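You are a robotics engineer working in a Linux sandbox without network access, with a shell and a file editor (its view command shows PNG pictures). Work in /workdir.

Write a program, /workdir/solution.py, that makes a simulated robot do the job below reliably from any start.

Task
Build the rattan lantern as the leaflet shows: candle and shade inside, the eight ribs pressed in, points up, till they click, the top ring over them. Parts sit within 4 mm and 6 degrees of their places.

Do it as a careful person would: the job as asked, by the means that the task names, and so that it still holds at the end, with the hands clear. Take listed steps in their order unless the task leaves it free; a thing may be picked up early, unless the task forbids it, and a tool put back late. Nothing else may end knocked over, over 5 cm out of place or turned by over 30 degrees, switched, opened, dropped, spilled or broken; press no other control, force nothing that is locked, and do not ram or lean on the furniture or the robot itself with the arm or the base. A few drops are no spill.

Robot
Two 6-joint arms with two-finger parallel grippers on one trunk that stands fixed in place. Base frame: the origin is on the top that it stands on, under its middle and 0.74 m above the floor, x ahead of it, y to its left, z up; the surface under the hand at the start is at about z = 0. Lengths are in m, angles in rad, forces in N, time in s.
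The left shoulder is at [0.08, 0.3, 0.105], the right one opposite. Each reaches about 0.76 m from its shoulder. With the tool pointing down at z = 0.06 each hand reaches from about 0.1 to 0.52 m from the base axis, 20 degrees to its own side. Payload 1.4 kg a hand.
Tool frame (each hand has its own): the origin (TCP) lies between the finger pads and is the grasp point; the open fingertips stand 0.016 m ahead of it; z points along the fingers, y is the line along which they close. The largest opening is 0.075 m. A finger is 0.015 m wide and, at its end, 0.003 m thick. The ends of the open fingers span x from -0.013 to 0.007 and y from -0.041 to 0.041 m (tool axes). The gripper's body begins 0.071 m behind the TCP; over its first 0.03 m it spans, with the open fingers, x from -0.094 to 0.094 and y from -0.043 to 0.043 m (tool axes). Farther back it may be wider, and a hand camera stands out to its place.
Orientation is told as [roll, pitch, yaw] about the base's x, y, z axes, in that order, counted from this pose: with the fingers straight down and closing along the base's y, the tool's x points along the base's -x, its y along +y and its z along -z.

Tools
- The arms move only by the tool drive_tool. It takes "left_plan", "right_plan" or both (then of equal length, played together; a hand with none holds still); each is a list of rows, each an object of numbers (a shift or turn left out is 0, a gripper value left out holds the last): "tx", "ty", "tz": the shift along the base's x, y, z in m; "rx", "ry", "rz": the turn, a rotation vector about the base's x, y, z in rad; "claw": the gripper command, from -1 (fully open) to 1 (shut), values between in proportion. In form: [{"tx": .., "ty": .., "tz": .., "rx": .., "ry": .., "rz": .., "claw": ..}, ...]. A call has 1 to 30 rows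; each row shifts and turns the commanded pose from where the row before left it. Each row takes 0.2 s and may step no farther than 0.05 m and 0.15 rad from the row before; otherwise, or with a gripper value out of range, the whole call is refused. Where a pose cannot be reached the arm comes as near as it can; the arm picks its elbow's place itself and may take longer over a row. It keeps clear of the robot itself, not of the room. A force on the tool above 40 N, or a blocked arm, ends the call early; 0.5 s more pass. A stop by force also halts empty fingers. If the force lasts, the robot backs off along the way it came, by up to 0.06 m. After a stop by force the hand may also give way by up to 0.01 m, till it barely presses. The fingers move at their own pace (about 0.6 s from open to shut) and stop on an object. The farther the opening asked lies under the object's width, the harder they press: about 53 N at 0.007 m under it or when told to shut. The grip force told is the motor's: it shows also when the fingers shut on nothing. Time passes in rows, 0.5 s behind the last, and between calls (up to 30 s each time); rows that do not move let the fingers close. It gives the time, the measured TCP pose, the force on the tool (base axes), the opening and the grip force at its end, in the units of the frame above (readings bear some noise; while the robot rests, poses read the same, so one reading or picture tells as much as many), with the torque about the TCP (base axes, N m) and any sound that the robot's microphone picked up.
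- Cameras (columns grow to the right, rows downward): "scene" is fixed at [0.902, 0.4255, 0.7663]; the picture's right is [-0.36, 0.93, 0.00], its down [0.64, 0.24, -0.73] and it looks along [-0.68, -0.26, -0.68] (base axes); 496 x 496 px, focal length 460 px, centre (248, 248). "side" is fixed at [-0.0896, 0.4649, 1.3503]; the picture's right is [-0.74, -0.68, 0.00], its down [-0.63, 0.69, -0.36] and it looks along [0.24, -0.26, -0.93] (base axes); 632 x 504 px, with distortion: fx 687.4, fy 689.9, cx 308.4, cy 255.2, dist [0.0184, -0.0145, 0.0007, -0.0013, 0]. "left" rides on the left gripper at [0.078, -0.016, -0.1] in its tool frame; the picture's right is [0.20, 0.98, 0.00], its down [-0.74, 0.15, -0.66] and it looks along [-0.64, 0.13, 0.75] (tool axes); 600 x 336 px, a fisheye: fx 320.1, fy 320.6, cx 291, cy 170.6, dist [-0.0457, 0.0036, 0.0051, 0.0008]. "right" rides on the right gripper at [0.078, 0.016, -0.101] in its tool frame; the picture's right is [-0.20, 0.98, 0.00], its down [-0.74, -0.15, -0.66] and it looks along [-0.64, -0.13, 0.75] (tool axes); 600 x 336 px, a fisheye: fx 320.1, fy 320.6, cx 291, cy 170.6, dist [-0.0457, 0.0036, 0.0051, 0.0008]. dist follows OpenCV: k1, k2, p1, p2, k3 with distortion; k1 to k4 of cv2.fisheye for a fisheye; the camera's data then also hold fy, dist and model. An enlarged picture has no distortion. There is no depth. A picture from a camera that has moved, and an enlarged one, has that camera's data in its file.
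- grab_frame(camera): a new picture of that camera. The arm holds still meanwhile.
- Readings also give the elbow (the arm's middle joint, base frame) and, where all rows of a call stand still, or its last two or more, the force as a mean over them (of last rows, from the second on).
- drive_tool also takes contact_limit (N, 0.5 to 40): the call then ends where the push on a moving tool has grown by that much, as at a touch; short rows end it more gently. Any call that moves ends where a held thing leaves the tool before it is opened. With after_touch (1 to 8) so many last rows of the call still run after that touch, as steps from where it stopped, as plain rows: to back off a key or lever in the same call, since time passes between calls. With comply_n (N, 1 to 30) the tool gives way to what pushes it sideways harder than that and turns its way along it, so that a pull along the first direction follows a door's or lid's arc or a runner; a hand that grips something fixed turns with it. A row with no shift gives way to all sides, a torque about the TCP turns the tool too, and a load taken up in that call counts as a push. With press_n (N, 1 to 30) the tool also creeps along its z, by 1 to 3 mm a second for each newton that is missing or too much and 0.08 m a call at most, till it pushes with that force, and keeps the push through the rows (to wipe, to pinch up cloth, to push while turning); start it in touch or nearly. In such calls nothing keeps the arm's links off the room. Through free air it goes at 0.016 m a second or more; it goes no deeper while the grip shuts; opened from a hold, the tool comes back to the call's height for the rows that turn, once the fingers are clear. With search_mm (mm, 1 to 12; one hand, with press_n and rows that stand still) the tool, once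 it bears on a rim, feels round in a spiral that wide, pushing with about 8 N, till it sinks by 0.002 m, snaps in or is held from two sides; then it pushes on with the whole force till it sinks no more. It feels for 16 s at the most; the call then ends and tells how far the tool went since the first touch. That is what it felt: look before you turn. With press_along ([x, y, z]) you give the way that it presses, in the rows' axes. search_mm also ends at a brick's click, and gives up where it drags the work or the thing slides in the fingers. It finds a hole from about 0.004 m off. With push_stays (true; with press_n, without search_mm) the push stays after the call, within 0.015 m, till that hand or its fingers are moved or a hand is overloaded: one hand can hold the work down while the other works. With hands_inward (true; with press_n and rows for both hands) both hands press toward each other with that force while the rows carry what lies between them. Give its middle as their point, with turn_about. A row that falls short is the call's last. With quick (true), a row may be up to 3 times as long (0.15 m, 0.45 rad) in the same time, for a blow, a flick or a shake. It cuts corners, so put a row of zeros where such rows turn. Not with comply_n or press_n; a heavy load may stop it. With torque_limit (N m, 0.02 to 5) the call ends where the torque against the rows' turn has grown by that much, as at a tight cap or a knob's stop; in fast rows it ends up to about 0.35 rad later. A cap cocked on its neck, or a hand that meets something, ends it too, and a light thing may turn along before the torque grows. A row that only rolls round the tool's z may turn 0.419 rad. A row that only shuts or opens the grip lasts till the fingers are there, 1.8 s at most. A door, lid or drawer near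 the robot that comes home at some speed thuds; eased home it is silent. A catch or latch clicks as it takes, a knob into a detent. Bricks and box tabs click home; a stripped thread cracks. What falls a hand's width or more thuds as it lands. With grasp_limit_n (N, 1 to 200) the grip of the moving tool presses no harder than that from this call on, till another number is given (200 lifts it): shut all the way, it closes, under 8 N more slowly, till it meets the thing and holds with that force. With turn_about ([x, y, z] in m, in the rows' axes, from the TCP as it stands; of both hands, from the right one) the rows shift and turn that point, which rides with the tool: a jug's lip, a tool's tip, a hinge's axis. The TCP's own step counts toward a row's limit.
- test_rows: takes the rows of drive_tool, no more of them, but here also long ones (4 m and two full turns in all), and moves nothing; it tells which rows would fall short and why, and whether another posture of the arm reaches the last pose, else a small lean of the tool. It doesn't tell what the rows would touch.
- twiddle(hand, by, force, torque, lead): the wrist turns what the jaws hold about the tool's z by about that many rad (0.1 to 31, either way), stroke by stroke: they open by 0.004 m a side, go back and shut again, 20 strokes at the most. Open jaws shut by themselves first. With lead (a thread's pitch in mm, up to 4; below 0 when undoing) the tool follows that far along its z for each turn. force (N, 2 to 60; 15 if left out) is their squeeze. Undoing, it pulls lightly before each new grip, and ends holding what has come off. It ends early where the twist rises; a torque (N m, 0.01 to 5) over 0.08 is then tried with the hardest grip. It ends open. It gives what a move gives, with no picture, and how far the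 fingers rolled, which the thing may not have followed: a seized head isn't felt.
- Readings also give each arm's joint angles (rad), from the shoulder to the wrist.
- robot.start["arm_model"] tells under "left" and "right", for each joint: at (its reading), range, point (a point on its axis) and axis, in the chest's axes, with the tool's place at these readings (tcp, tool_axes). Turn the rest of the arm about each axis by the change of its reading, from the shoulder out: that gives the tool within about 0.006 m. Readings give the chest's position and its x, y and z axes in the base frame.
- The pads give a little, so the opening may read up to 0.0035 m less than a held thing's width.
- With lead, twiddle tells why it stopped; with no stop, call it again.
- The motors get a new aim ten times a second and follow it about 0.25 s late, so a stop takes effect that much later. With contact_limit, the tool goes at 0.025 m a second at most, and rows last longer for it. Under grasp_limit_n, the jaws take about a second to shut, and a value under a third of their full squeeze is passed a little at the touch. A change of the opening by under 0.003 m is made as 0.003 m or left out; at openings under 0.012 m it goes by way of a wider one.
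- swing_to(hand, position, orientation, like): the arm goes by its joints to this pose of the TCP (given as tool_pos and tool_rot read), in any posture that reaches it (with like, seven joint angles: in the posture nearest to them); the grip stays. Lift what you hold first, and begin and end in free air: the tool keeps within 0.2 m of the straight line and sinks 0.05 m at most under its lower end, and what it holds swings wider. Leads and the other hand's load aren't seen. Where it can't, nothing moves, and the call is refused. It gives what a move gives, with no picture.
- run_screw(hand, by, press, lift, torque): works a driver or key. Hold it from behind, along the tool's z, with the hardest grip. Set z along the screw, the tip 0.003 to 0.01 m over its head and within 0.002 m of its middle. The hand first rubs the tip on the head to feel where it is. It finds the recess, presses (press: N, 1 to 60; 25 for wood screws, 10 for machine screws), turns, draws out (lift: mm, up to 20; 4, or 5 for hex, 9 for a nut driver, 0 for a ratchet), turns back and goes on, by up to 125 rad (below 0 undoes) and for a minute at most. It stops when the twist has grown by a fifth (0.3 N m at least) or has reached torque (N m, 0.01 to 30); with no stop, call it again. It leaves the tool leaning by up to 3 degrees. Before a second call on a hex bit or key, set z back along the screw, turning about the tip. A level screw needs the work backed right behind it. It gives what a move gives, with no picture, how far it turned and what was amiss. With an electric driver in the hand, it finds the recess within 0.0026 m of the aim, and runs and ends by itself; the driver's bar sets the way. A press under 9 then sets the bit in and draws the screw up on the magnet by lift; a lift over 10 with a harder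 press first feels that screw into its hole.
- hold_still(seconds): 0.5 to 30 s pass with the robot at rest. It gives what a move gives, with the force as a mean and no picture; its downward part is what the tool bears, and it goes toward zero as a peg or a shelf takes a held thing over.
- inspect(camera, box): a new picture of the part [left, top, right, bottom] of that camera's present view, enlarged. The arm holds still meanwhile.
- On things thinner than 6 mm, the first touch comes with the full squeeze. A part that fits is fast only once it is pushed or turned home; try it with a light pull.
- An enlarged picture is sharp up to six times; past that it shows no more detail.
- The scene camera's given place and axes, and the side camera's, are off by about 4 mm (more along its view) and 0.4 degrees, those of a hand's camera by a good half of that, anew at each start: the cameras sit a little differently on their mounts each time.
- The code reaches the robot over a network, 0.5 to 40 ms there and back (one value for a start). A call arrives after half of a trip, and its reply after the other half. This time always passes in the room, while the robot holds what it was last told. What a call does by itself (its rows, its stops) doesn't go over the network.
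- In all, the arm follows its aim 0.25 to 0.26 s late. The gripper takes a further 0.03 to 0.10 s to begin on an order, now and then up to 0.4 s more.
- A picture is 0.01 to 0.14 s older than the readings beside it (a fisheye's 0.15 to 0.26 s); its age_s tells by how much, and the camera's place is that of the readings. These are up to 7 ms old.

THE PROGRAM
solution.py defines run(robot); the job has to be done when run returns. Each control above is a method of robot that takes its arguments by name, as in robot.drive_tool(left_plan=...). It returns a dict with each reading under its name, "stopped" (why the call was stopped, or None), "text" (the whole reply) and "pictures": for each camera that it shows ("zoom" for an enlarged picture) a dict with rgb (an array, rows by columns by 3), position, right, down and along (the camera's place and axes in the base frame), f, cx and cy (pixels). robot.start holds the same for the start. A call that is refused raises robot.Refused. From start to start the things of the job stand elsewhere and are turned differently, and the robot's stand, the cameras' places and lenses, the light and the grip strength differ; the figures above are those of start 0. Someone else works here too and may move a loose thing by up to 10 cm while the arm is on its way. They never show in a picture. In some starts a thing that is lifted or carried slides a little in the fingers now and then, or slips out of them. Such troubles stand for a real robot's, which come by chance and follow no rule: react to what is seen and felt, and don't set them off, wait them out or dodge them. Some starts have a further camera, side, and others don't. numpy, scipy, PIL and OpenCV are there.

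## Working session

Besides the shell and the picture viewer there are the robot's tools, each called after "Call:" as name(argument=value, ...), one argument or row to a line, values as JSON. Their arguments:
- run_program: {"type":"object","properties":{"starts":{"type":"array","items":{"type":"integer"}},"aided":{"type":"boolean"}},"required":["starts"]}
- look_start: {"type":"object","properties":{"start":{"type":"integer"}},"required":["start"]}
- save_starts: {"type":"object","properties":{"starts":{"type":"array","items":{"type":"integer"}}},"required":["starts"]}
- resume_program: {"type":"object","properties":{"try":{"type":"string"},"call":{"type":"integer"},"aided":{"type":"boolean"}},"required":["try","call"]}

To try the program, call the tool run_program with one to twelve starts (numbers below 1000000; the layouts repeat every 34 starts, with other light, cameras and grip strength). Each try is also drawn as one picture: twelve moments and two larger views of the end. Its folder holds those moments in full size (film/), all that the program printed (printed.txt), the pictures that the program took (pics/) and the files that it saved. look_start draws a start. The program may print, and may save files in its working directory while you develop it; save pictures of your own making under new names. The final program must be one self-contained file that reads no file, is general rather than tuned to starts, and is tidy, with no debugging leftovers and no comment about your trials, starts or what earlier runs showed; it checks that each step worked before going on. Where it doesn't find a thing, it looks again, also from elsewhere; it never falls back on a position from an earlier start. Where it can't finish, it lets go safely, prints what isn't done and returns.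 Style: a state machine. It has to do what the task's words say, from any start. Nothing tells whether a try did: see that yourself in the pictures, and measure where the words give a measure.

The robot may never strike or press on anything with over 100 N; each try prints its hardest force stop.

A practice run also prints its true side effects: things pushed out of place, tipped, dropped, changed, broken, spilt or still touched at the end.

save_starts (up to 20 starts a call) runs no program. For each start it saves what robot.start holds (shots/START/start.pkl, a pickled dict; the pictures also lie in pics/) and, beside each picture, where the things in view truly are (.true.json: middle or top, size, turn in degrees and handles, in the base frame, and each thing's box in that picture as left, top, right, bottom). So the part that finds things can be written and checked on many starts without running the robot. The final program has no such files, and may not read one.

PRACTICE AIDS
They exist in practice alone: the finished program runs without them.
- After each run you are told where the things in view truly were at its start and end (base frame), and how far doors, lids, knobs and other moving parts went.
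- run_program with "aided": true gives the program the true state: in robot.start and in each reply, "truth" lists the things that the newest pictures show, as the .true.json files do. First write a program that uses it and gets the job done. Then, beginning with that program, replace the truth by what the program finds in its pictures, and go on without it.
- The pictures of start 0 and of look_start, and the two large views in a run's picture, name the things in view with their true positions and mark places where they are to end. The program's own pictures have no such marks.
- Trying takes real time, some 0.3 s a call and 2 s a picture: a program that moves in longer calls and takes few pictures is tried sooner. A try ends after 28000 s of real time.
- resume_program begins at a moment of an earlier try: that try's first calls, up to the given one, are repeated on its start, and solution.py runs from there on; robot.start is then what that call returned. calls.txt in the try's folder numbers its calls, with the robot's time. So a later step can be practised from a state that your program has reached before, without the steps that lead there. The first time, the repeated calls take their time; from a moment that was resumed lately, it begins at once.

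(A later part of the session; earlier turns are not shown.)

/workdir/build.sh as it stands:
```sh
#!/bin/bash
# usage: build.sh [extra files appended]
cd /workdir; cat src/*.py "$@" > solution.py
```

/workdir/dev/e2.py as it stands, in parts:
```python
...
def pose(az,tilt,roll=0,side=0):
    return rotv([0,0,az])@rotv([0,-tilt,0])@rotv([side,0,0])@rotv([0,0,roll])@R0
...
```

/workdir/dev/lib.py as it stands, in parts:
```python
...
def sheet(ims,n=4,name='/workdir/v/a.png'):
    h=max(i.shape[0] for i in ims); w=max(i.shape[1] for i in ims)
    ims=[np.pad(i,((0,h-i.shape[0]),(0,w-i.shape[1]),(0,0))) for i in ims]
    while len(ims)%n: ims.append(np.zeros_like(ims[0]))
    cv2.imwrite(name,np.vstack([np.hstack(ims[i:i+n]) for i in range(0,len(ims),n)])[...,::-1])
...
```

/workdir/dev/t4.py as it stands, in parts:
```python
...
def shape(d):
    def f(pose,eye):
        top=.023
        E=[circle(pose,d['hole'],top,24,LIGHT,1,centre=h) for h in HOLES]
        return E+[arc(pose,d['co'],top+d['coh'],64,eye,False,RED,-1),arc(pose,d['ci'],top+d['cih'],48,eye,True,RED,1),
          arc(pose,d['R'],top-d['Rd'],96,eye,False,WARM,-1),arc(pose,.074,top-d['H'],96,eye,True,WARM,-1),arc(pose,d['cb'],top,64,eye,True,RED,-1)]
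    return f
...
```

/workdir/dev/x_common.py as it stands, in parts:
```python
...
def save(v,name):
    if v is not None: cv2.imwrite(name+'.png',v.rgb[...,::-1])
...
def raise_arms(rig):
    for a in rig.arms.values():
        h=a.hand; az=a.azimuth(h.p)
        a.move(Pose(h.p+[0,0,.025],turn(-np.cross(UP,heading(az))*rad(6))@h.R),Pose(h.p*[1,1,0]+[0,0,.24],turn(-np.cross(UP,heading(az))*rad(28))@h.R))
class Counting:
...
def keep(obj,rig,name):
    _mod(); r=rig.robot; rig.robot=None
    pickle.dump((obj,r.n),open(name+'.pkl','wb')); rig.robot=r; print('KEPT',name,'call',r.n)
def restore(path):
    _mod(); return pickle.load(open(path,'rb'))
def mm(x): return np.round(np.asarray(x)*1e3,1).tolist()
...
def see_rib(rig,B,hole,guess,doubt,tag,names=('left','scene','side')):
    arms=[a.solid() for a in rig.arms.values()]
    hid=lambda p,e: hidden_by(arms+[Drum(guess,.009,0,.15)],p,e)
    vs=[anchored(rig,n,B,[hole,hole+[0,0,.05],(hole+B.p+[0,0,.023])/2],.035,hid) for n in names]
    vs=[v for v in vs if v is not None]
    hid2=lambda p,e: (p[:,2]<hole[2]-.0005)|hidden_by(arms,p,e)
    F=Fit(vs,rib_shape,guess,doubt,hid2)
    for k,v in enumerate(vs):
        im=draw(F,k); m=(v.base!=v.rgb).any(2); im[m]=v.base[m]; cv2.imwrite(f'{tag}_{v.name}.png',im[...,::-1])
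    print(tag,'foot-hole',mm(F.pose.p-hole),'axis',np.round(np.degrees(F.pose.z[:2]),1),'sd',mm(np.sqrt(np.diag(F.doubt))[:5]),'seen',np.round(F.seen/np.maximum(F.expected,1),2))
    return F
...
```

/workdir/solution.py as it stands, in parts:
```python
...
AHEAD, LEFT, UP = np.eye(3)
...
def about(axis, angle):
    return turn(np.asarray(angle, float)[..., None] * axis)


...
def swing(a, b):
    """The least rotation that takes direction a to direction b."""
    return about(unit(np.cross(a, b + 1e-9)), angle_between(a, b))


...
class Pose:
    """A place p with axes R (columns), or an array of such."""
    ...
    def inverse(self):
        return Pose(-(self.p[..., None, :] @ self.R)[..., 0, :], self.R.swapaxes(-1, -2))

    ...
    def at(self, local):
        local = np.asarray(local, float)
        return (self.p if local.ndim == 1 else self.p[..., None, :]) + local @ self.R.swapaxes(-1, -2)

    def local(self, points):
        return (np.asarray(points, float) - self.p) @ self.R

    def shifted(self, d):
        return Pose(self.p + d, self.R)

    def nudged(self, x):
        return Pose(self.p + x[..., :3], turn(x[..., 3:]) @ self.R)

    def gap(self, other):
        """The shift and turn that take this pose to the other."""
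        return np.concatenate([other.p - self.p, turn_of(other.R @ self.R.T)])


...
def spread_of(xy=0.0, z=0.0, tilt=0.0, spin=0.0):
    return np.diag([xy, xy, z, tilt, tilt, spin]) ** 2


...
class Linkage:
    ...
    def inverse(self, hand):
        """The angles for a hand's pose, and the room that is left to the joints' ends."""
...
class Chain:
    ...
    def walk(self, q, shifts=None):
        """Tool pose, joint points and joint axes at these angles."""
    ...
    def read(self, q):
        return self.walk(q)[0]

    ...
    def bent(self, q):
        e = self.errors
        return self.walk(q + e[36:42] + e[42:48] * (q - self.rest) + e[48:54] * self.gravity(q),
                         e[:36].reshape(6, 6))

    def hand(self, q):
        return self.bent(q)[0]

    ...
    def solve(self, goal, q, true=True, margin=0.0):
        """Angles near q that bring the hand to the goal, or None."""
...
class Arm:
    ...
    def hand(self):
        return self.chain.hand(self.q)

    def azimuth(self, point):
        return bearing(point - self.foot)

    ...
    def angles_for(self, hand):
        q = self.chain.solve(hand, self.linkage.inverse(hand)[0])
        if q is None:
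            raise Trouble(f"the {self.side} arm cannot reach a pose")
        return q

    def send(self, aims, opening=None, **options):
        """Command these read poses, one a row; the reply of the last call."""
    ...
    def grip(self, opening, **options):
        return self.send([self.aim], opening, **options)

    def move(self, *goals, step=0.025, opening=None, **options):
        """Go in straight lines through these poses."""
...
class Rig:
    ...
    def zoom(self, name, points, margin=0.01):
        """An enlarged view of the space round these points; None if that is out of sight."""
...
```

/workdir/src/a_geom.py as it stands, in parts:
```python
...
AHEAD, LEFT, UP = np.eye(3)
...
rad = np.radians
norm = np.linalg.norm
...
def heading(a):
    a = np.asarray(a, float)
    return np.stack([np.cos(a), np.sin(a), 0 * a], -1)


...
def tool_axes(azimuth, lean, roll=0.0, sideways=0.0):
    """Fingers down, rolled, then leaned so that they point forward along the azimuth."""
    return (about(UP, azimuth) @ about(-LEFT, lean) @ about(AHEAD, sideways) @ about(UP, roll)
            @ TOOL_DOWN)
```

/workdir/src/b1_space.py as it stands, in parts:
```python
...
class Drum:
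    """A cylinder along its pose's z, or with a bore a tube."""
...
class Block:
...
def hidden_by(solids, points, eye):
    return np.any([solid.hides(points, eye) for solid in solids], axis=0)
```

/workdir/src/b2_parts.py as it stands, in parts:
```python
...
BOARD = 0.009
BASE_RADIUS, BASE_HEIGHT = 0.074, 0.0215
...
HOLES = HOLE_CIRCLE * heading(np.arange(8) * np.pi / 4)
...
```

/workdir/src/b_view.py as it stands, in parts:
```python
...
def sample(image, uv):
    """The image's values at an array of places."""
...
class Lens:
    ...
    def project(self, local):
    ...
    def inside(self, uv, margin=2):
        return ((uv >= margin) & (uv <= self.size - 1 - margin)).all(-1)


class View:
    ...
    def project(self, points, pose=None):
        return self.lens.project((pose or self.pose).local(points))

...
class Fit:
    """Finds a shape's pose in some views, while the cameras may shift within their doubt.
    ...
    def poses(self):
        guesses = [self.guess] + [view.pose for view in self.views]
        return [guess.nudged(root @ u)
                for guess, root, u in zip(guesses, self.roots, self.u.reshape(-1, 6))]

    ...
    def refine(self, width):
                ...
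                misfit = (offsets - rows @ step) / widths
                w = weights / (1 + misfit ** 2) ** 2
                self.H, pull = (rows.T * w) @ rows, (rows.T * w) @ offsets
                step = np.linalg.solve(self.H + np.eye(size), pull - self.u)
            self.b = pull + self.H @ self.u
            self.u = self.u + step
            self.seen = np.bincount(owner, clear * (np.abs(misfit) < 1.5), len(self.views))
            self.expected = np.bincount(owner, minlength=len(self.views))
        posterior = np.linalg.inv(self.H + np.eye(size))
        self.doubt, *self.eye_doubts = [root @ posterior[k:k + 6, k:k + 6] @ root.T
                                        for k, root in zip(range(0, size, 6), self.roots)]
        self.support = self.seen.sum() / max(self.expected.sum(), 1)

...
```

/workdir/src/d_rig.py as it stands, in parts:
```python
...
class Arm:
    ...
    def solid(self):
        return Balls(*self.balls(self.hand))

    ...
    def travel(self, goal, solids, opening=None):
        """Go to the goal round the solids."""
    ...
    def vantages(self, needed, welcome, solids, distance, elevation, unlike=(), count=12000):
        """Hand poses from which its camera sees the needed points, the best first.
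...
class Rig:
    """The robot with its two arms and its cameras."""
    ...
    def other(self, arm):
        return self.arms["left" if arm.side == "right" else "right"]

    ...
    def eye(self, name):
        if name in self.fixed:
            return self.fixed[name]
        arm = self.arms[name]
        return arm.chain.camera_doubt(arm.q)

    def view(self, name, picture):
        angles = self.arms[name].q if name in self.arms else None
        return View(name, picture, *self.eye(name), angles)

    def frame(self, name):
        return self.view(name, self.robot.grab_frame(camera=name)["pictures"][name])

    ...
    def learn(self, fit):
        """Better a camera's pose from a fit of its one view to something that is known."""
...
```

View /workdir/v/a.png

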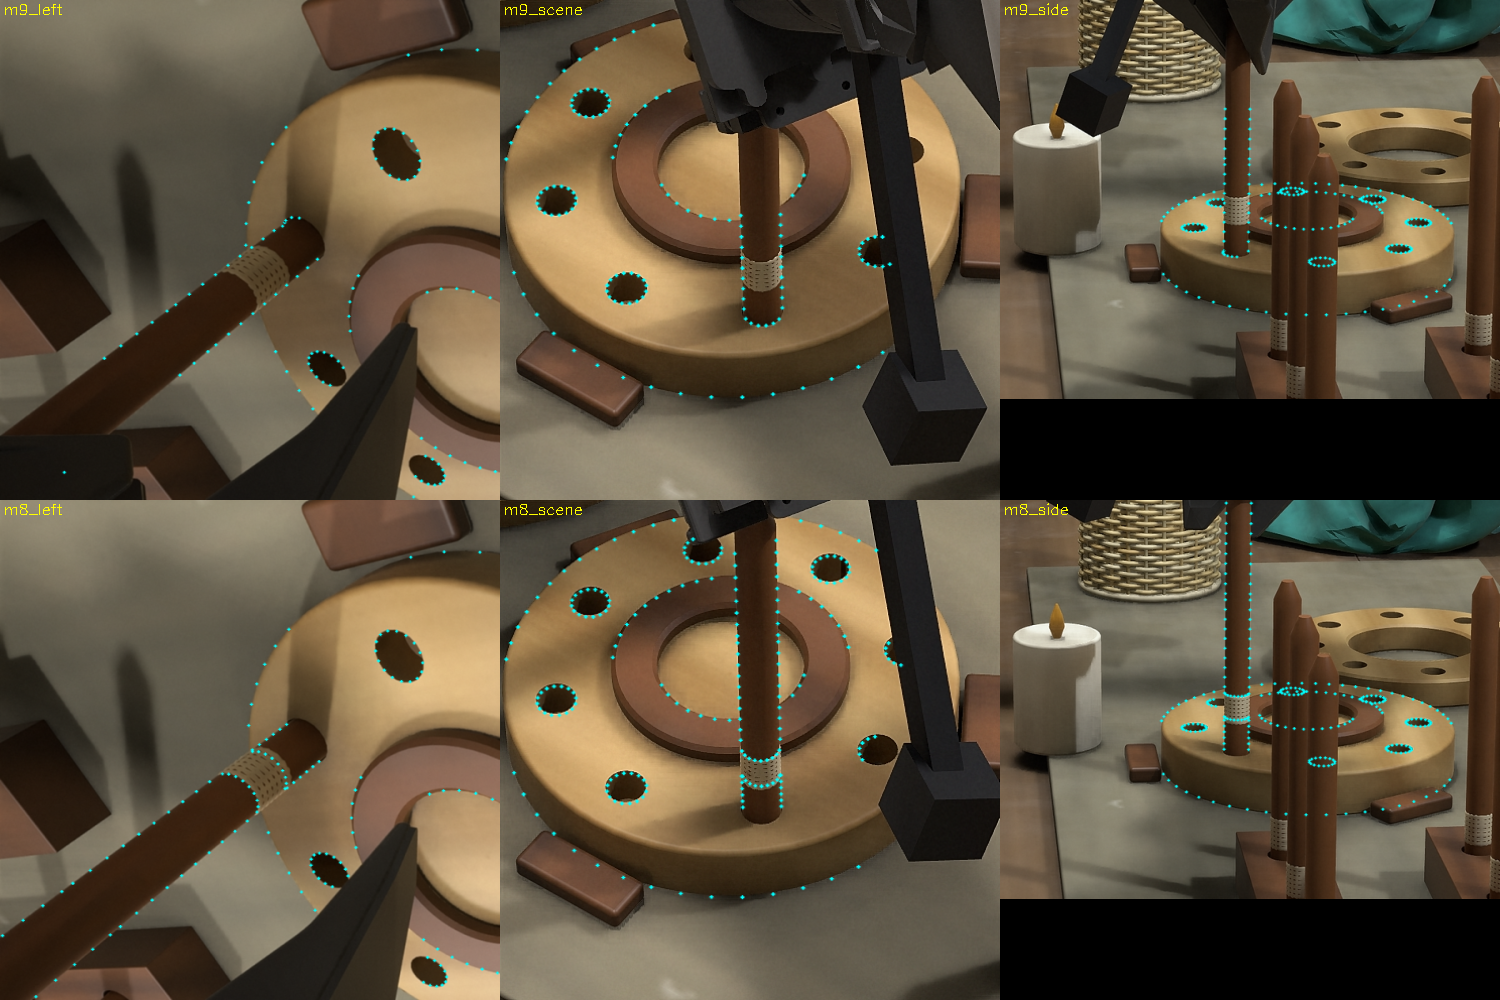

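```bash
cd /workdir
cat > dev/e8.py <<'EOF'
def jac(a,point):
    h,P,A=a.chain.walk(a.q); point=h.at(a.hand.local(point))
    return np.vstack([np.cross(A,point-P).T,A.T])
def run(robot):
    (rig,B,hole,held),n=restore('/workdir/runs/011_start17/aligned.pkl'); rig.robot=Counting(robot,n)
    a=rig.arms['right']; az=a.azimuth(hole); Rz=about(UP,az)
    def hand_for(foot,axis=UP):
        rib=a.hand@held
        return Pose(foot,swing(rib.z,axis)@rib.R)@held.inverse
    bias=np.zeros(6)
    for off in [(2,0),(0,2),(-2,0),(0,-2),(3,0),(0,3),(-3,0),(0,-3),(0,0)]:
        o=Rz@np.array([*off,0])*1e-3; es=[]
        for z in (.006,.004,.0025,.0015):
            goal=hand_for(hole+o+[0,0,z]); a.move(goal.nudged(bias),step=.004); e=a.hand.gap(goal); bias+=.8*e
            es.append(mm(((a.hand@held).p-hole-o-[0,0,z])@Rz))
        r=a.move(hand_for(hole+o+[0,0,-.008]).nudged(bias),step=.002)
        print(off,es,'->',mm(((a.hand@held).p-hole)@Rz),r['right_force'])
        if off==(0,0): break
        a.move(goal.shifted([0,0,.005]).nudged(bias),step=.004)
        F=see_rib(rig,B,hole,a.hand@held,spread_of(.003,.001,.03),'m',('left','side')); print('   shift',mm((F.pose.p-(a.hand@held).p)@Rz)); held=a.hand.inverse@F.pose
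    goal=hand_for(hole-[0,0,.012]); K=np.array([340,340,480,14,14,14.]); b=np.zeros(6)
    for f in (5,10,13,16,19):
        want=goal.shifted([0,0,min(0,a.hand.p[2]-goal.p[2])]); q=a.angles_for(want)
        if f>5: b+=.7*(q-a.q)
        aim=a.chain.read(q+b+jac(a,a.hand.p)[2]*-f/K); g=a.aim.gap(aim)
        r=a.send([a.aim.nudged(g/2),aim]); print(f,mm(a.hand.p-goal.p),r['right_force'],r.get('heard'))
        if r.get('heard'): break
    want=goal.shifted([0,0,min(0,a.hand.p[2]-goal.p[2])])
    a.move(want,step=.01); print('ease',mm(a.hand.p-goal.p))
    r=a.move(want.shifted([0,0,.012]),step=.004); print('pull',mm(a.hand.p-goal.p),r['right_force'],r.get('heard'))
    save(rig.zoom('side',[B.p],.09),'pull')
    a.move(want,step=.004); a.grip(.02); a.move(want.shifted([0,0,.05]))
EOF
./build.sh dev/x_common.py dev/e8.py; sed -i "s/^    print(tag,'foot-hole'/    tag!='m' and print(tag,'foot-hole'/" solution.py
```

```text
(no output)
```

Call:
resume_program(
  try="011_start17",
  call=40,
)

```text
start 17: the program ran to its end; ended at 141 s after 79 calls; force stops 0; side effects: none; picture: runs/013_start17/film.png
truly, at the start (base frame, m): battery candle middle [0.196, 0.197, 0.047], turned -23.0 degrees; woven shade middle [0.267, 0.508, 0.062], turned -45.0 degrees; top ring middle [0.402, 0.314, 0.017], turned 92.0 degrees; cane rib middle [0.285, -0.04, 0.084], turned -90.0 degrees; cane rib middle [0.285, -0.095, 0.084], turned -90.0 degrees; cane rib middle [0.285, -0.15, 0.084], turned -90.0 degrees; cane rib middle [0.285, -0.205, 0.084], turned -90.0 degrees; cane rib middle [0.37, -0.04, 0.084], turned -90.0 degrees; cane rib middle [0.37, -0.095, 0.084], turned -90.0 degrees; cane rib middle [0.37, -0.15, 0.084], turned -90.0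 degrees; cane rib middle [0.37, -0.205, 0.084], turned -90.0 degrees; lantern base middle [0.32, 0.15, 0.024], turned -90.0 degrees; lantern work board middle [0.34, 0.15, 0.018], turned -90.0 degrees; leaflet middle [0.607, 0.096, 0.133], turned -93.0 degrees; teal work t-shirt middle [0.466, 0.698, 0.046], its own corners (two of the hem, then the upper outer ends) [[0.509, 0.797, 0.002], [0.49, 0.765, 0.002], [0.426, 0.795, 0.031], [0.44, 0.794, 0.004]], the middle of its top edge [0.445, 0.64, 0.079], 12% lying open
truly, at the end (base frame, m): battery candle middle [0.196, 0.197, 0.047], turned -23.0 degrees; woven shade middle [0.267, 0.508, 0.062], turned -45.0 degrees; top ring middle [0.402, 0.314, 0.017], turned 92.0 degrees; cane rib middle [0.285, -0.04, 0.084], turned -90.0 degrees; cane rib middle [0.285, -0.095, 0.084], turned -90.0 degrees; cane rib middle [0.285, -0.15, 0.084], turned -90.0 degrees; cane rib middle [0.278, 0.112, 0.092], turned -61.0 degrees; cane rib middle [0.37, -0.04, 0.084], turned -90.0 degrees; cane rib middle [0.37, -0.095, 0.084], turned -90.0 degrees; cane rib middle [0.37, -0.15, 0.084], turned -90.0 degrees; cane rib middle [0.37, -0.205, 0.084], turned -90.0 degrees; lantern base middle [0.319, 0.152, 0.024], turned -91.0 degrees; lantern work board middle [0.34, 0.15, 0.018], turned -90.0 degrees; leaflet middle [0.607, 0.096, 0.133], turned -93.0 degrees
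(2, 0) [[1.1, -0.2, 0.2], [-0.8, -0.4, -0.3], [-1.8, -0.5, -1.2], [-0.6, -0.1, -0.7]] -> [11.4, 0.2, -0.7] [-0.2, 0.1, 3.5]
   shift [-9.9, -0.0, 0.4]
(0, 2) [[0.7, 1.4, -0.3], [0.9, 0.6, 1.2], [-0.1, -0.0, 0.3], [0.7, -0.2, 1.2]] -> [-1.0, 1.6, -8.6] [0.4, 0.8, 0.1]
   shift [0.1, -0.9, -0.1]
(-2, 0) [[-1.0, -0.8, -0.7], [-0.6, -0.6, 0.4], [0.4, -0.2, 1.2], [0.8, 0.6, -0.1]] -> [-1.0, 0.6, -9.6] [0.7, 0.4, 0.5]
   shift [0.1, -0.4, 0.1]
(0, -2) [[2.1, 0.9, -0.2], [0.8, -0.2, -0.2], [-1.1, 0.6, -0.8], [-1.1, -0.4, -1.4]] -> [7.9, -2.5, -1.1] [-0.1, 0.9, 3.7]
   shift [-7.6, 1.1, 0.5]
(3, 0) [[-0.9, -0.9, -0.3], [0.2, -0.0, 1.6], [-0.5, 0.2, -0.2], [-0.1, -0.1, -0.1]] -> [15.1, 0.2, -0.1] [0.3, 0.6, 3.6]
   shift [-9.5, -0.7, -0.2]
(0, 3) [[0.3, 0.3, -1.0], [0.8, -0.2, 0.1], [-0.0, -0.5, 0.2], [-0.1, -0.2, -0.4]] -> [9.0, 3.2, -0.6] [0.0, 0.2, 3.6]
   shift [-8.7, -0.3, 0.9]
(-3, 0) [[0.8, 0.5, -0.8], [-0.1, 0.2, 0.8], [0.2, -0.3, 0.7], [-0.2, 0.6, 0.5]] -> [6.9, 0.0, -0.8] [-0.6, 0.9, 3.6]
   shift [-9.5, 0.9, 0.7]
(0, -3) [[0.8, -0.7, -2.0], [0.5, 0.3, 0.5], [0.0, 0.5, 0.8], [0.3, -0.2, -0.8]] -> [6.5, -2.4, -0.3] [0.1, -1.3, 2.7]
   shift [-5.7, -0.9, 0.3]
(0, 0) [[-0.1, -1.1, -0.8], [-0.0, -0.1, 0.6], [-0.4, 0.4, 0.2], [-0.3, 0.1, -1.1]] -> [5.4, 0.3, -1.3] [-0.7, -0.9, 2.5]
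5 [0.4, 0.2, -2.3] [-0.5, -0.9, 6.4] None
10 [1.0, 2.0, -4.6] [-0.4, -1.4, 10.6] None
13 [0.7, 0.8, -6.5] [0.1, -0.3, 13.0] None
16 [-0.0, -0.3, -8.7] [-0.3, -1.4, 16.6] snap
ease [2.0, 3.7, -1.9]
pull [1.0, 1.3, -0.7] [0.5, 0.1, -2.3] None
```

```bash
cd /workdir && cat > dev/e9.py <<'EOF'
def run(robot):
    (rig,B,hole,held),n=restore('/workdir/runs/011_start17/aligned.pkl'); rig.robot=Counting(robot,n)
    a=rig.arms['right']; az=a.azimuth(hole); Rz=about(UP,az)
    def hand_for(foot,axis=UP):
        rib=a.hand@held
        return Pose(foot,swing(rib.z,axis)@rib.R)@held.inverse
    def nudge(target,gain=1.,rows=1):
        p=(a.hand@held).p; h,P,A=a.chain.bent(a.q); J=np.cross(A[:3],p-P[:3]).T
        d=np.r_[np.linalg.solve(J,gain*(target-p)),0,0,0]; qa=a.chain.solve(a.aim,a.q,true=False); q0=a.q
        r=a.send([a.chain.read(qa+d*(k+1)/rows) for k in range(rows)])
        return mm(((a.hand@held).p-target)@Rz),mm(a.q-q0-d)
    for off in [(0,0),(0,0),(0,0),(1,0),(0,1),(-1,0),(0,-1),(0,0)]:
        o=Rz@np.array([*off,0])*1e-3
        a.move(hand_for(hole+o+[0,0,.02]),hand_for(hole+o+[0,0,.007]),step=.01)
        print(off,mm(((a.hand@held).p-hole-o-[0,0,.007])@Rz),*nudge(hole+o+[0,0,.004]),*nudge(hole+o+[0,0,.002]))
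        F=see_rib(rig,B,hole,a.hand@held,spread_of(.003,.001,.03),'m',('left','side')); print('   shift',mm((F.pose.p-(a.hand@held).p)@Rz),end=' '); held=a.hand.inverse@F.pose
        print(*nudge(hole+o+[0,0,.001]),'down',*nudge(hole+o+[0,0,-.005],rows=4))
EOF
./build.sh dev/x_common.py dev/e9.py; sed -i "s/^    print(tag,'foot-hole'/    tag!='m' and print(tag,'foot-hole'/" solution.py
```

```text
(no output)
```

Call:
resume_program(
  try="011_start17",
  call=40,
)

```text
start 17: the program ran to its end; ended at 116 s after 56 calls; force stops 0; side effects: ln rib3 is still touched; picture: runs/014_start17/film.png
truly, at the start (base frame, m): battery candle middle [0.196, 0.197, 0.047], turned -23.0 degrees; woven shade middle [0.267, 0.508, 0.062], turned -45.0 degrees; top ring middle [0.402, 0.314, 0.017], turned 92.0 degrees; cane rib middle [0.285, -0.04, 0.084], turned -90.0 degrees; cane rib middle [0.285, -0.095, 0.084], turned -90.0 degrees; cane rib middle [0.285, -0.15, 0.084], turned -90.0 degrees; cane rib middle [0.285, -0.205, 0.084], turned -90.0 degrees; cane rib middle [0.37, -0.04, 0.084], turned -90.0 degrees; cane rib middle [0.37, -0.095, 0.084], turned -90.0 degrees; cane rib middle [0.37, -0.15, 0.084], turned -90.0 degrees; cane rib middle [0.37, -0.205, 0.084], turned -90.0 degrees; lantern base middle [0.32, 0.15, 0.024], turned -90.0 degrees; lantern work board middle [0.34, 0.15, 0.018], turned -90.0 degrees; leaflet middle [0.607, 0.096, 0.133], turned -93.0 degrees; teal work t-shirt middle [0.466, 0.698, 0.046], its own corners (two of the hem, then the upper outer ends) [[0.509, 0.797, 0.002], [0.49, 0.765, 0.002], [0.426, 0.795, 0.031], [0.44, 0.794, 0.004]], the middle of its top edge [0.445, 0.64, 0.079],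 12% lying open
truly, at the end (base frame, m): battery candle middle [0.196, 0.197, 0.047], turned -23.0 degrees; woven shade middle [0.267, 0.508, 0.062], turned -45.0 degrees; top ring middle [0.402, 0.314, 0.017], turned 92.0 degrees; cane rib middle [0.285, -0.04, 0.084], turned -90.0 degrees; cane rib middle [0.285, -0.095, 0.084], turned -90.0 degrees; cane rib middle [0.285, -0.15, 0.084], turned -90.0 degrees; cane rib middle [0.281, 0.113, 0.103], turned -51.0 degrees; cane rib middle [0.37, -0.04, 0.084], turned -90.0 degrees; cane rib middle [0.37, -0.095, 0.084], turned -90.0 degrees; cane rib middle [0.37, -0.15, 0.084], turned -90.0 degrees; cane rib middle [0.37, -0.205, 0.084], turned -90.0 degrees; lantern base middle [0.32, 0.15, 0.024], turned -90.0 degrees; lantern work board middle [0.34, 0.15, 0.018], turned -90.0 degrees; leaflet middle [0.607, 0.096, 0.133], turned -93.0 degrees
(0, 0) [0.3, 0.0, -0.0] [1.0, 0.3, 0.0] [1.5, -2.2, 4.9, -7.3, 2.1, 1.0] [-1.0, -0.0, -0.2] [-2.1, -1.0, 1.0, 2.1, -3.8, 0.1]
   shift [0.2, -0.8, -1.2] [-0.0, -0.2, -0.3] [0.4, -0.9, 2.4, -2.2, 1.3, -0.6] down [0.1, 0.0, 0.6] [-1.9, -3.7, 3.7, -3.4, -3.4, 0.4]
(0, 0) [-0.8, 1.0, -0.2] [0.3, 0.0, -0.4] [0.2, -6.6, 12.7, -11.8, 0.8, 0.8] [0.6, -1.1, -0.2] [0.9, 3.0, -3.3, 0.6, 4.2, -3.0]
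   shift [-1.3, -1.3, 0.0] [1.7, 0.0, 0.8] [0.5, 2.1, -4.1, -1.4, 1.9, 2.0] down [1.0, 0.2, 3.2] [-0.7, -6.9, 0.1, -1.8, -2.4, -0.6]
(0, 0) [-0.8, 0.1, -1.2] [0.7, -0.1, 0.7] [1.2, 0.7, -3.0, 0.7, 2.8, 0.7] [-0.7, -0.6, -0.3] [-1.0, -4.5, 7.7, -4.4, 0.9, 0.7]
   shift [-1.3, 1.4, -0.0] [1.1, 0.4, 0.8] [0.7, 1.3, -3.8, 0.1, -0.7, -0.7] down [3.4, 0.6, 3.7] [1.1, -1.3, -7.5, -2.5, -1.1, -1.2]
(1, 0) [-0.1, 0.7, -0.1] [-0.0, 0.6, -0.1] [1.3, -8.1, 13.4, -11.5, -0.1, -0.1] [0.8, -0.9, -0.2] [1.6, 4.0, -4.5, 1.3, 5.2, -2.0]
   shift [-3.8, -0.2, 0.0] [0.1, -0.2, 0.5] [-0.5, -2.4, 1.9, -1.5, -0.0, 0.0] down [5.3, -0.2, 3.6] [-1.3, -1.1, -4.7, -11.3, -2.3, -1.2]
(0, 1) [-1.1, -0.1, -2.7] [0.5, -0.6, 1.0] [-1.4, 0.3, -3.7, 2.2, -0.2, -0.2] [1.3, -0.2, 1.3] [0.6, 0.3, -3.5, -0.5, 1.3, -0.8]
   shift [-4.7, -0.6, 2.1] [0.1, 0.6, 0.2] [0.0, 1.7, -3.9, 3.2, -2.2, 0.5] down [3.4, -0.4, 1.9] [1.6, 0.9, -4.1, -6.4, 3.8, -1.2]
(-1, 0) [-1.2, -0.7, -1.4] [-0.4, 0.2, 0.2] [0.7, -3.8, 4.9, -3.1, -0.8, -2.4] [-0.4, 0.4, 0.2] [0.6, -2.1, 2.1, -0.6, -1.2, -1.2]
   shift [-3.6, 0.2, 0.2] [-0.4, -0.1, -0.1] [-0.2, -3.5, 5.4, -3.5, 0.4, 0.3] down [2.0, 0.3, 0.2] [0.4, 4.6, -5.2, -2.2, 0.3, 1.6]
(0, -1) [-0.3, 0.9, -1.4] [0.1, -0.6, 0.3] [-3.1, -2.3, 2.9, -2.9, -4.4, -1.9] [0.7, 0.1, 0.4] [0.1, 3.5, -6.2, 3.6, 0.9, 2.0]
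   shift [-1.7, -0.2, -1.4] [-0.9, -0.1, 0.2] [-0.2, -2.9, 2.4, 0.9, -0.1, -0.1] down [-0.3, 0.1, -0.5] [0.7, -0.1, 1.6, -0.8, 0.4, -1.0]
(0, 0) [-0.2, 1.2, -2.1] [0.4, -0.2, 0.4] [-1.1, -2.0, 2.5, -3.3, -2.8, -2.2] [-0.3, -0.5, 0.2] [-0.8, -4.0, 5.2, -3.6, 1.3, 0.9]
   shift [0.5, 1.3, -0.7] [0.2, 0.5, -0.7] [0.9, 2.8, -1.4, 0.3, -0.4, -0.5] down [0.5, -0.2, 1.5] [-0.5, 0.9, -6.9, 5.5, -0.9, -1.2]
```

```bash
cd /workdir
cat >> dev/lib.py <<'EOF'
def truth_of(n):
    T={}; ribs={}
    for f in sorted(glob.glob(f'/workdir/shots/{n}/pics/*.true.json')):
        for t in json.load(open(f))['things']:
            if t['name']=='cane rib': ribs[tuple(t['centre'])]=t
            else: T[t['name'].split()[-1]]=t
    T['ribs']=list(ribs.values()); return T
def start_of(n): return pickle.load(open(f'/workdir/shots/{n}/start.pkl','rb'))
STARTS=sorted(int(x) for x in os.listdir('/workdir/shots'))
EOF
cat > dev/t5.py <<'EOF'
exec(open('/workdir/dev/lib.py').read())
import matplotlib; matplotlib.use('Agg'); import matplotlib.pyplot as plt
EOF
python3 dev/t5.py 2>&1 | tail -1
cat > dev/t5.py <<'EOF'
exec(open('/workdir/dev/lib.py').read())
D={}
for n in STARTS:
    s=start_of(n); T=truth_of(n)
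    class R: start=s
    rig=Rig(R); arms=[a.solid() for a in rig.arms.values()]
    b=np.array(T['base']['centre']); rng=np.random.default_rng(0); ang=heading((np.arange(8)+.5)*np.pi/4)
    for cam in ('scene','side'):
        v=rig.view(cam,s['pictures'][cam])
        S=arms+[Block(Pose(b*[1,1,0]+[.19,0,0],about(LEFT,.28)),[0,-.3,0],[.2,.3,.28])]
        def col(P):
            P=np.array(P); ok=v.lens.inside(v.project(P))&~hidden_by(S,P,v.pose.p)
            if ok.sum()<max(3,len(P)/3): return None
            l=sample(v.log,v.project(P[ok])); return np.median(np.c_[l[:,0]-l[:,1],l[:,1]-l[:,2],l[:,1]],0)
        ref=col(b*[1,1,0]+np.c_[rng.uniform(-.11,.15,300),rng.uniform(-.39,.39,300),np.full(300,.009)])
        if ref is None: continue
        D.setdefault('board abs',[]).append(ref)
        c=lambda k:np.array(T[k]['centre'])
        for k,P in dict(base=b+[0,0,.006]+.063*ang,collar=b+[0,0,.014]+.031*ang,ring=c('ring')+[0,0,.008]+.055*ang,candle=c('candle')+.008*ang,shade=c('shade')+.015*ang,table=b*[1,1,0]+np.c_[rng.uniform(-.25,-.15,100),rng.uniform(-.39,.39,100),np.zeros(100)]).items():
            x=col(P)
            if x is not None: D.setdefault(k,[]).append(x-ref)
        P=np.array([np.array(t['centre'])+[0,0,z] for t in T['ribs'] for z in(0,.02,.04)]); P=P[v.lens.inside(v.project(P),4)&~hidden_by(S,P,v.pose.p)]
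        if len(P)>5:
            l=sample(v.log,v.project(P)[:,None]+np.c_[np.arange(-3,4),np.zeros(7)]); l=l[np.arange(len(l)),(l[...,0]-l[...,1]).argmax(1)]
            D.setdefault('rib',[]).append(np.median(np.c_[l[:,0]-l[:,1],l[:,1]-l[:,2],l[:,1]],0)-ref)
for k,x in D.items():
    x=np.array(x); print(k.ljust(10),len(x),*[np.percentile(x[:,i],[3,25,50,75,97]) for i in range(3)])
ims=[]
for n in (12,15,1,8,29,3):
    s=start_of(n); ims+=[cv2.resize(s['pictures'][c]['rgb'],(450,380)) for c in('scene','side')]
sheet(ims,4)
EOF
python3 dev/t5.py
```

```text
ModuleNotFoundError: No module named 'matplotlib'
board abs  97 [0.04 0.07 0.09 0.12 0.24] [0.16 0.19 0.21 0.22 0.32] [4.45 4.72 4.79 4.87 5.07]
base       86 [-0.04  0.04  0.1   0.12  0.21] [-0.05  0.07  0.15  0.19  0.27] [-0.55  0.3   0.36  0.44  0.58]
collar     74 [-0.02  0.13  0.18  0.23  0.27] [-0.07  0.03  0.09  0.15  0.2 ] [-0.44 -0.2  -0.08  0.07  0.42]
ring       84 [0.01 0.07 0.11 0.13 0.16] [-0.    0.1   0.15  0.21  0.25] [-0.14  0.02  0.17  0.3   0.5 ]
candle     87 [-0.12 -0.04 -0.03 -0.    0.06] [-0.16 -0.09 -0.08 -0.02  0.09] [-0.46 -0.08  0.36  0.57  0.72]
shade      90 [-0.05  0.02  0.05  0.09  0.13] [-0.02  0.09  0.15  0.2   0.29] [-1.08 -0.68 -0.47 -0.01  0.29]
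table      97 [-0.08  0.08  0.11  0.12  0.14] [-0.08  0.02  0.04  0.05  0.08] [-0.33 -0.2  -0.12 -0.05  0.27]
rib        97 [0.21 0.33 0.37 0.38 0.41] [0.14 0.3  0.34 0.36 0.41] [-1.16 -0.87 -0.72 -0.65 -0.4 ]
```

View /workdir/v/a.png

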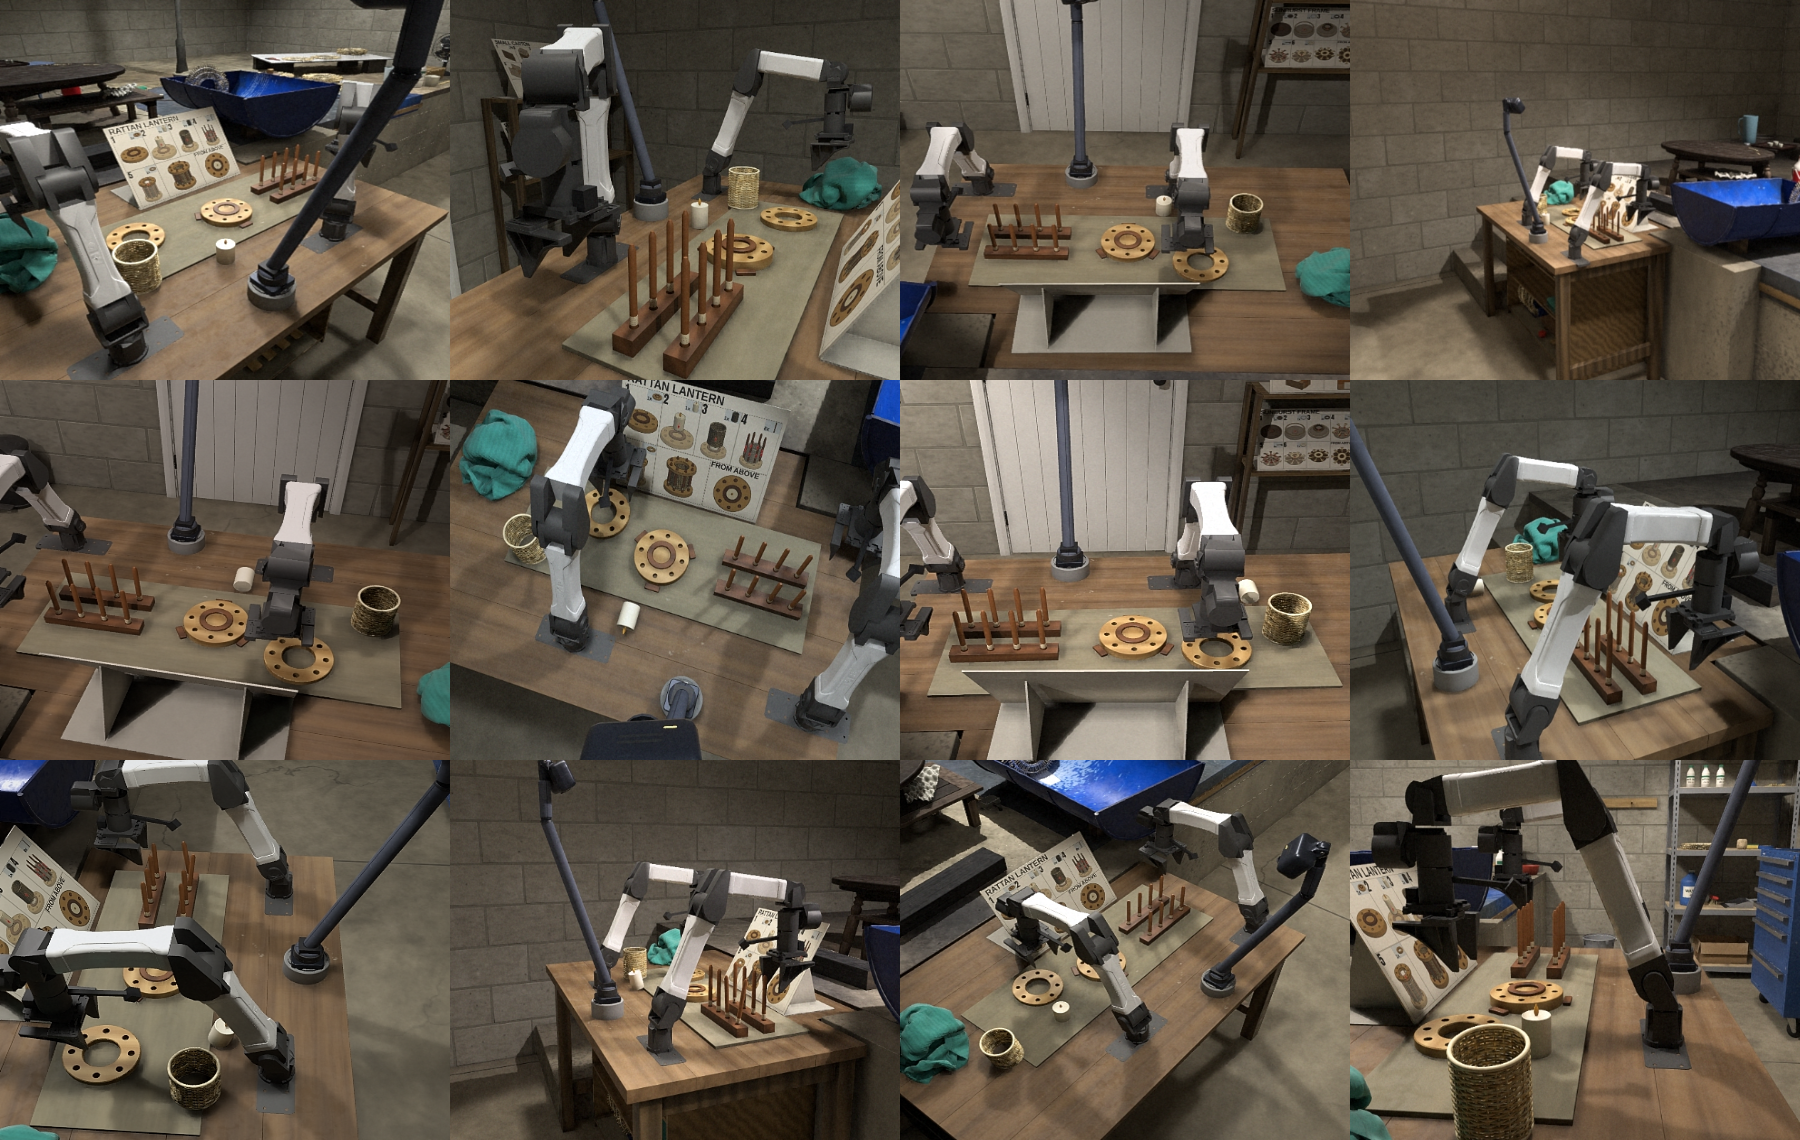

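```bash
cd /workdir && python3 - <<'EOF'
p='src/b_view.py'; s=open(p).read()
i=s.index("        posterior = np.linalg.inv(self.H + np.eye(size))"); j=s.index("        self.support =")
s=s[:i]+'''        firmness = self.H + np.eye(size)
        self.doubt = self.roots[0] @ np.linalg.inv(firmness)[:6, :6] @ self.roots[0].T
        self.eye_doubts = [root @ np.linalg.inv(firmness[k:k + 6, k:k + 6]) @ root.T
                           for k, root in zip(range(6, size, 6), self.roots[1:])]
'''+s[j:]
open(p,'w').write(s)
EOF
cat > dev/e10.py <<'EOF'
def run(robot):
    T={t['name'].split()[-1]:t for t in robot.start['truth']} if isinstance(robot.start['truth'],list) else None
    if T is None: print(type(robot.start['truth']),str(robot.start['truth'])[:300]); return
    ribs=[t['centre'] for t in robot.start['truth'] if t['name']=='cane rib']
    robot=Counting(robot); rig=Rig(robot); B=Pose([*T['base']['centre'][:2],BOARD])
    raise_arms(rig)
    S=[Block(Pose([0,0,0]),[-1,-1,-1],[1,1,.009]),Block(Pose(B.p+[.165,0,0],about(LEFT,.28)),[0,-.4,0],[.3,.4,.28]),Drum(Pose([0,0,0]),.05,0,.3)]
    roof=Block(Pose([0,0,0]),[-1,-1,-1],[1,1,.16]); out={'first':[],'survey':[],'close':[],'B':B}
    def plain(v):
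        v.slope_maps={}; v.log=None; v.arms=[a.solid() for a in rig.arms.values()]; return v
    def park(a):
        az=np.sign(a.foot[1])*rad(25); go(a,Pose(a.foot+.27*heading(az)+.28*UP,tool_axes(az,rad(35))))
    def go(a,h):
        a.travel(h,S+[LowRoof])
    class Low:
        def distance(s,p): return np.where(np.minimum(*[norm(p[...,:2]-a.foot[:2],axis=-1) for a in rig.arms.values()])<.0,1,p[...,2]-.15)+np.where(np.arange(p.shape[-2])<9,1,0)
        def hides(s,p,e): return np.zeros(np.broadcast_shapes(p.shape,e.shape)[:-1],bool)
    LowRoof=Low()
    for a in rig.arms.values(): park(a)
    out['first']=[plain(rig.frame(n)) for n in rig.lenses]
    holes=B.at(HOLES+[0,0,BASE_HEIGHT]); hid=lambda p,e:hidden_by([x.solid() for x in rig.arms.values()],p,e)
    for n in rig.fixed:
        F=Fit([rig.zoom(n,holes,.035)],base_shape,B,np.zeros((6,6)),hid); print(n,round(F.support,2),end=' ')
        if F.support>.5: rig.learn(F)
    for a in rig.arms.values():
        eyes=[]
        for k in range(4):
            c,h=a.vantages(holes,holes[:0],S+[LowRoof],.3,rad(55),eyes)[0]; go(a,h)
            if k==0: out['first'].append(plain(rig.frame(a.side)))
            v=rig.zoom(a.side,holes,.045 if not a.chain.sightings else .02); eyes.append(v.pose.p)
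            F=Fit([v],base_shape,B,np.zeros((6,6)),hid,grain=.003); d=v.pose.gap(F.poses()[1]); print(f'{a.side[0]} {F.support:.2f} {1e3*norm(d[:3]):.0f}/{1e3*norm(d[3:]):.0f}',end=' ')
            if F.support>.5: rig.learn(F)
        sg=np.sign(a.foot[1])
        for y in (-.02,.2,.45):
            c=np.array([.28,sg*y,.03]); P=c+.11*heading(np.arange(6)*np.pi/3)
            cost,h=a.vantages(P,P[:0],S+[LowRoof],.42,rad(60))[0]; go(a,h); out['survey'].append(plain(rig.frame(a.side)))
        things=[(k,np.array(T[k]['centre']),m) for k,m in(('candle',.05),('shade',.075),('ring',.085)) if k in T]+[('rib',np.array(r),.085) for r in ribs[::3]]
        for k,c,m in things:
            if norm(c-a.foot)>norm(c-rig.other(a).foot): continue
            eyes=[]
            for el in (55,35):
                P=c+np.vstack([np.eye(3),-np.eye(3)])*m*.6
                cost,h=a.vantages(P,P[:0],S+[LowRoof],.28,rad(el),eyes)[0]; go(a,h)
                v=rig.zoom(a.side,[c],m); eyes.append(v.pose.p); out['close'].append((k,c,plain(v)))
        park(a)
    out['survey']+=[plain(rig.frame(n)) for n in rig.fixed]
    keep(out,rig,'data')
EOF
./build.sh dev/x_common.py dev/e10.py
```

```text
(no output)
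```

Call:
run_program(
  starts=[1,29],
  aided=true,
)

```text
start 1: the program crashed; ended at 46 s after 28 calls; force stops 0; side effects: none; picture: runs/015_start1/film.png
truly, at the start (base frame, m): battery candle middle [0.138, 0.184, 0.022], turned -89.0 degrees; woven shade middle [0.244, 0.495, 0.062], turned 10.0 degrees; top ring middle [0.395, 0.345, 0.017], turned -90.0 degrees; cane rib middle [0.285, -0.04, 0.084], turned -90.0 degrees; cane rib middle [0.285, -0.095, 0.084], turned -90.0 degrees; cane rib middle [0.285, -0.15, 0.084], turned -90.0 degrees; cane rib middle [0.285, -0.205, 0.084], turned -90.0 degrees; cane rib middle [0.37, -0.04, 0.084], turned -90.0 degrees; cane rib middle [0.37, -0.095, 0.084], turned -90.0 degrees; cane rib middle [0.37, -0.15, 0.084], turned -90.0 degrees; cane rib middle [0.37, -0.205, 0.084], turned -90.0 degrees; lantern base middle [0.32, 0.15, 0.024], turned -90.0 degrees; lantern work board middle [0.34, 0.15, 0.018], turned -90.0 degrees; leaflet middle [0.595, 0.138, 0.133], turned -90.0 degrees; teal work t-shirt middle [0.466, 0.698, 0.046], its own corners (two of the hem, then the upper outer ends) [[0.509, 0.797, 0.002], [0.49, 0.765, 0.002], [0.426, 0.795, 0.031], [0.44, 0.794, 0.004]], the middle of its top edge [0.445, 0.64, 0.079], 12% lying open
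truly, at the end (base frame, m): battery candle middle [0.138, 0.184, 0.022], turned -89.0 degrees; woven shade middle [0.244, 0.495, 0.062], turned 10.0 degrees; top ring middle [0.395, 0.345, 0.017], turned -90.0 degrees; cane rib middle [0.285, -0.04, 0.084], turned -90.0 degrees; cane rib middle [0.285, -0.095, 0.084], turned -90.0 degrees; cane rib middle [0.285, -0.15, 0.084], turned -90.0 degrees; cane rib middle [0.285, -0.205, 0.084], turned -90.0 degrees; cane rib middle [0.37, -0.04, 0.084], turned -90.0 degrees; cane rib middle [0.37, -0.095, 0.084], turned -90.0 degrees; cane rib middle [0.37, -0.15, 0.084], turned -90.0 degrees; cane rib middle [0.37, -0.205, 0.084], turned -90.0 degrees; lantern base middle [0.32, 0.15, 0.024], turned -90.0 degrees; lantern work board middle [0.34, 0.15, 0.018], turned -90.0 degrees
scene 0.95 side 0.96 l 0.93 10/54 l 0.97 3/11 l 0.94 3/17 l 0.94 2/7 Traceback (most recent call last):
  File "<frozen runpy>", line 203, in _run_module_as_main
  File "<frozen runpy>", line 88, in _run_code
  File "solution.py", line 1021, in run
    cost,h=a.vantages(P,P[:0],S+[LowRoof],.28,rad(el),eyes)[0]; go(a,h)
           ~~~~~~~~~~~~~~~~~~~~~~~~~~~~~~~~~~~~~~~~~~~~~~~~^^^
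IndexError: list index out of range

start 29: the program ran to its end; ended at 116 s after 69 calls; force stops 0; side effects: none; picture: runs/015_start29/film.png
truly, at the start (base frame, m): battery candle middle [0.165, 0.227, 0.042], turned -140.0 degrees; woven shade middle [0.207, 0.362, 0.062], turned -121.0 degrees; top ring middle [0.394, 0.29, 0.017], turned -178.0 degrees; cane rib middle [0.285, -0.14, 0.084], turned -90.0 degrees; cane rib middle [0.285, -0.195, 0.084], turned -90.0 degrees; cane rib middle [0.279, -0.257, 0.083], turned -34.0 degrees; cane rib middle [0.292, -0.312, 0.083], turned -102.0 degrees; cane rib middle [0.37, -0.14, 0.084], turned -90.0 degrees; cane rib middle [0.37, -0.195, 0.084], turned -90.0 degrees; cane rib middle [0.37, -0.25, 0.084], turned -90.0 degrees; cane rib middle [0.37, -0.305, 0.084], turned -90.0 degrees; lantern base middle [0.32, 0.05, 0.024], turned -90.0 degrees; teal work t-shirt middle [0.466, 0.598, 0.046], its own corners (two of the hem, then the upper outer ends) [[0.509, 0.697, 0.002], [0.49, 0.665, 0.002], [0.426, 0.695, 0.031], [0.44, 0.694, 0.004]], the middle of its top edge [0.445, 0.54, 0.079], 12% lying open; lantern work board middle [0.34, 0.05, 0.018], turned -90.0 degrees; leaflet middle [0.603, -0.007, 0.133], turned -92.0 degrees
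truly, at the end (base frame, m): battery candle middle [0.165, 0.227, 0.042], turned -140.0 degrees; woven shade middle [0.207, 0.362, 0.062], turned -121.0 degrees; top ring middle [0.394, 0.29, 0.017], turned -178.0 degrees; cane rib middle [0.285, -0.14, 0.084], turned -90.0 degrees; cane rib middle [0.285, -0.195, 0.084], turned -90.0 degrees; cane rib middle [0.279, -0.257, 0.083], turned -34.0 degrees; cane rib middle [0.292, -0.312, 0.083], turned -102.0 degrees; cane rib middle [0.37, -0.14, 0.084], turned -90.0 degrees; cane rib middle [0.37, -0.195, 0.084], turned -90.0 degrees; cane rib middle [0.37, -0.25, 0.084], turned -90.0 degrees; cane rib middle [0.37, -0.305, 0.084], turned -90.0 degrees; teal work t-shirt middle [0.466, 0.598, 0.046], its own corners (two of the hem, then the upper outer ends) [[0.509, 0.697, 0.002], [0.49, 0.665, 0.002], [0.426, 0.695, 0.031], [0.44, 0.694, 0.004]], the middle of its top edge [0.445, 0.54, 0.079], 12% lying open
scene 0.64 side 0.62 l 0.93 6/45 l 0.92 5/11 l 0.90 3/7 l 0.94 0/6 r 0.90 4/22 r 0.88 5/12 r 0.93 2/9 r 0.88 1/3 KEPT data call 69
```

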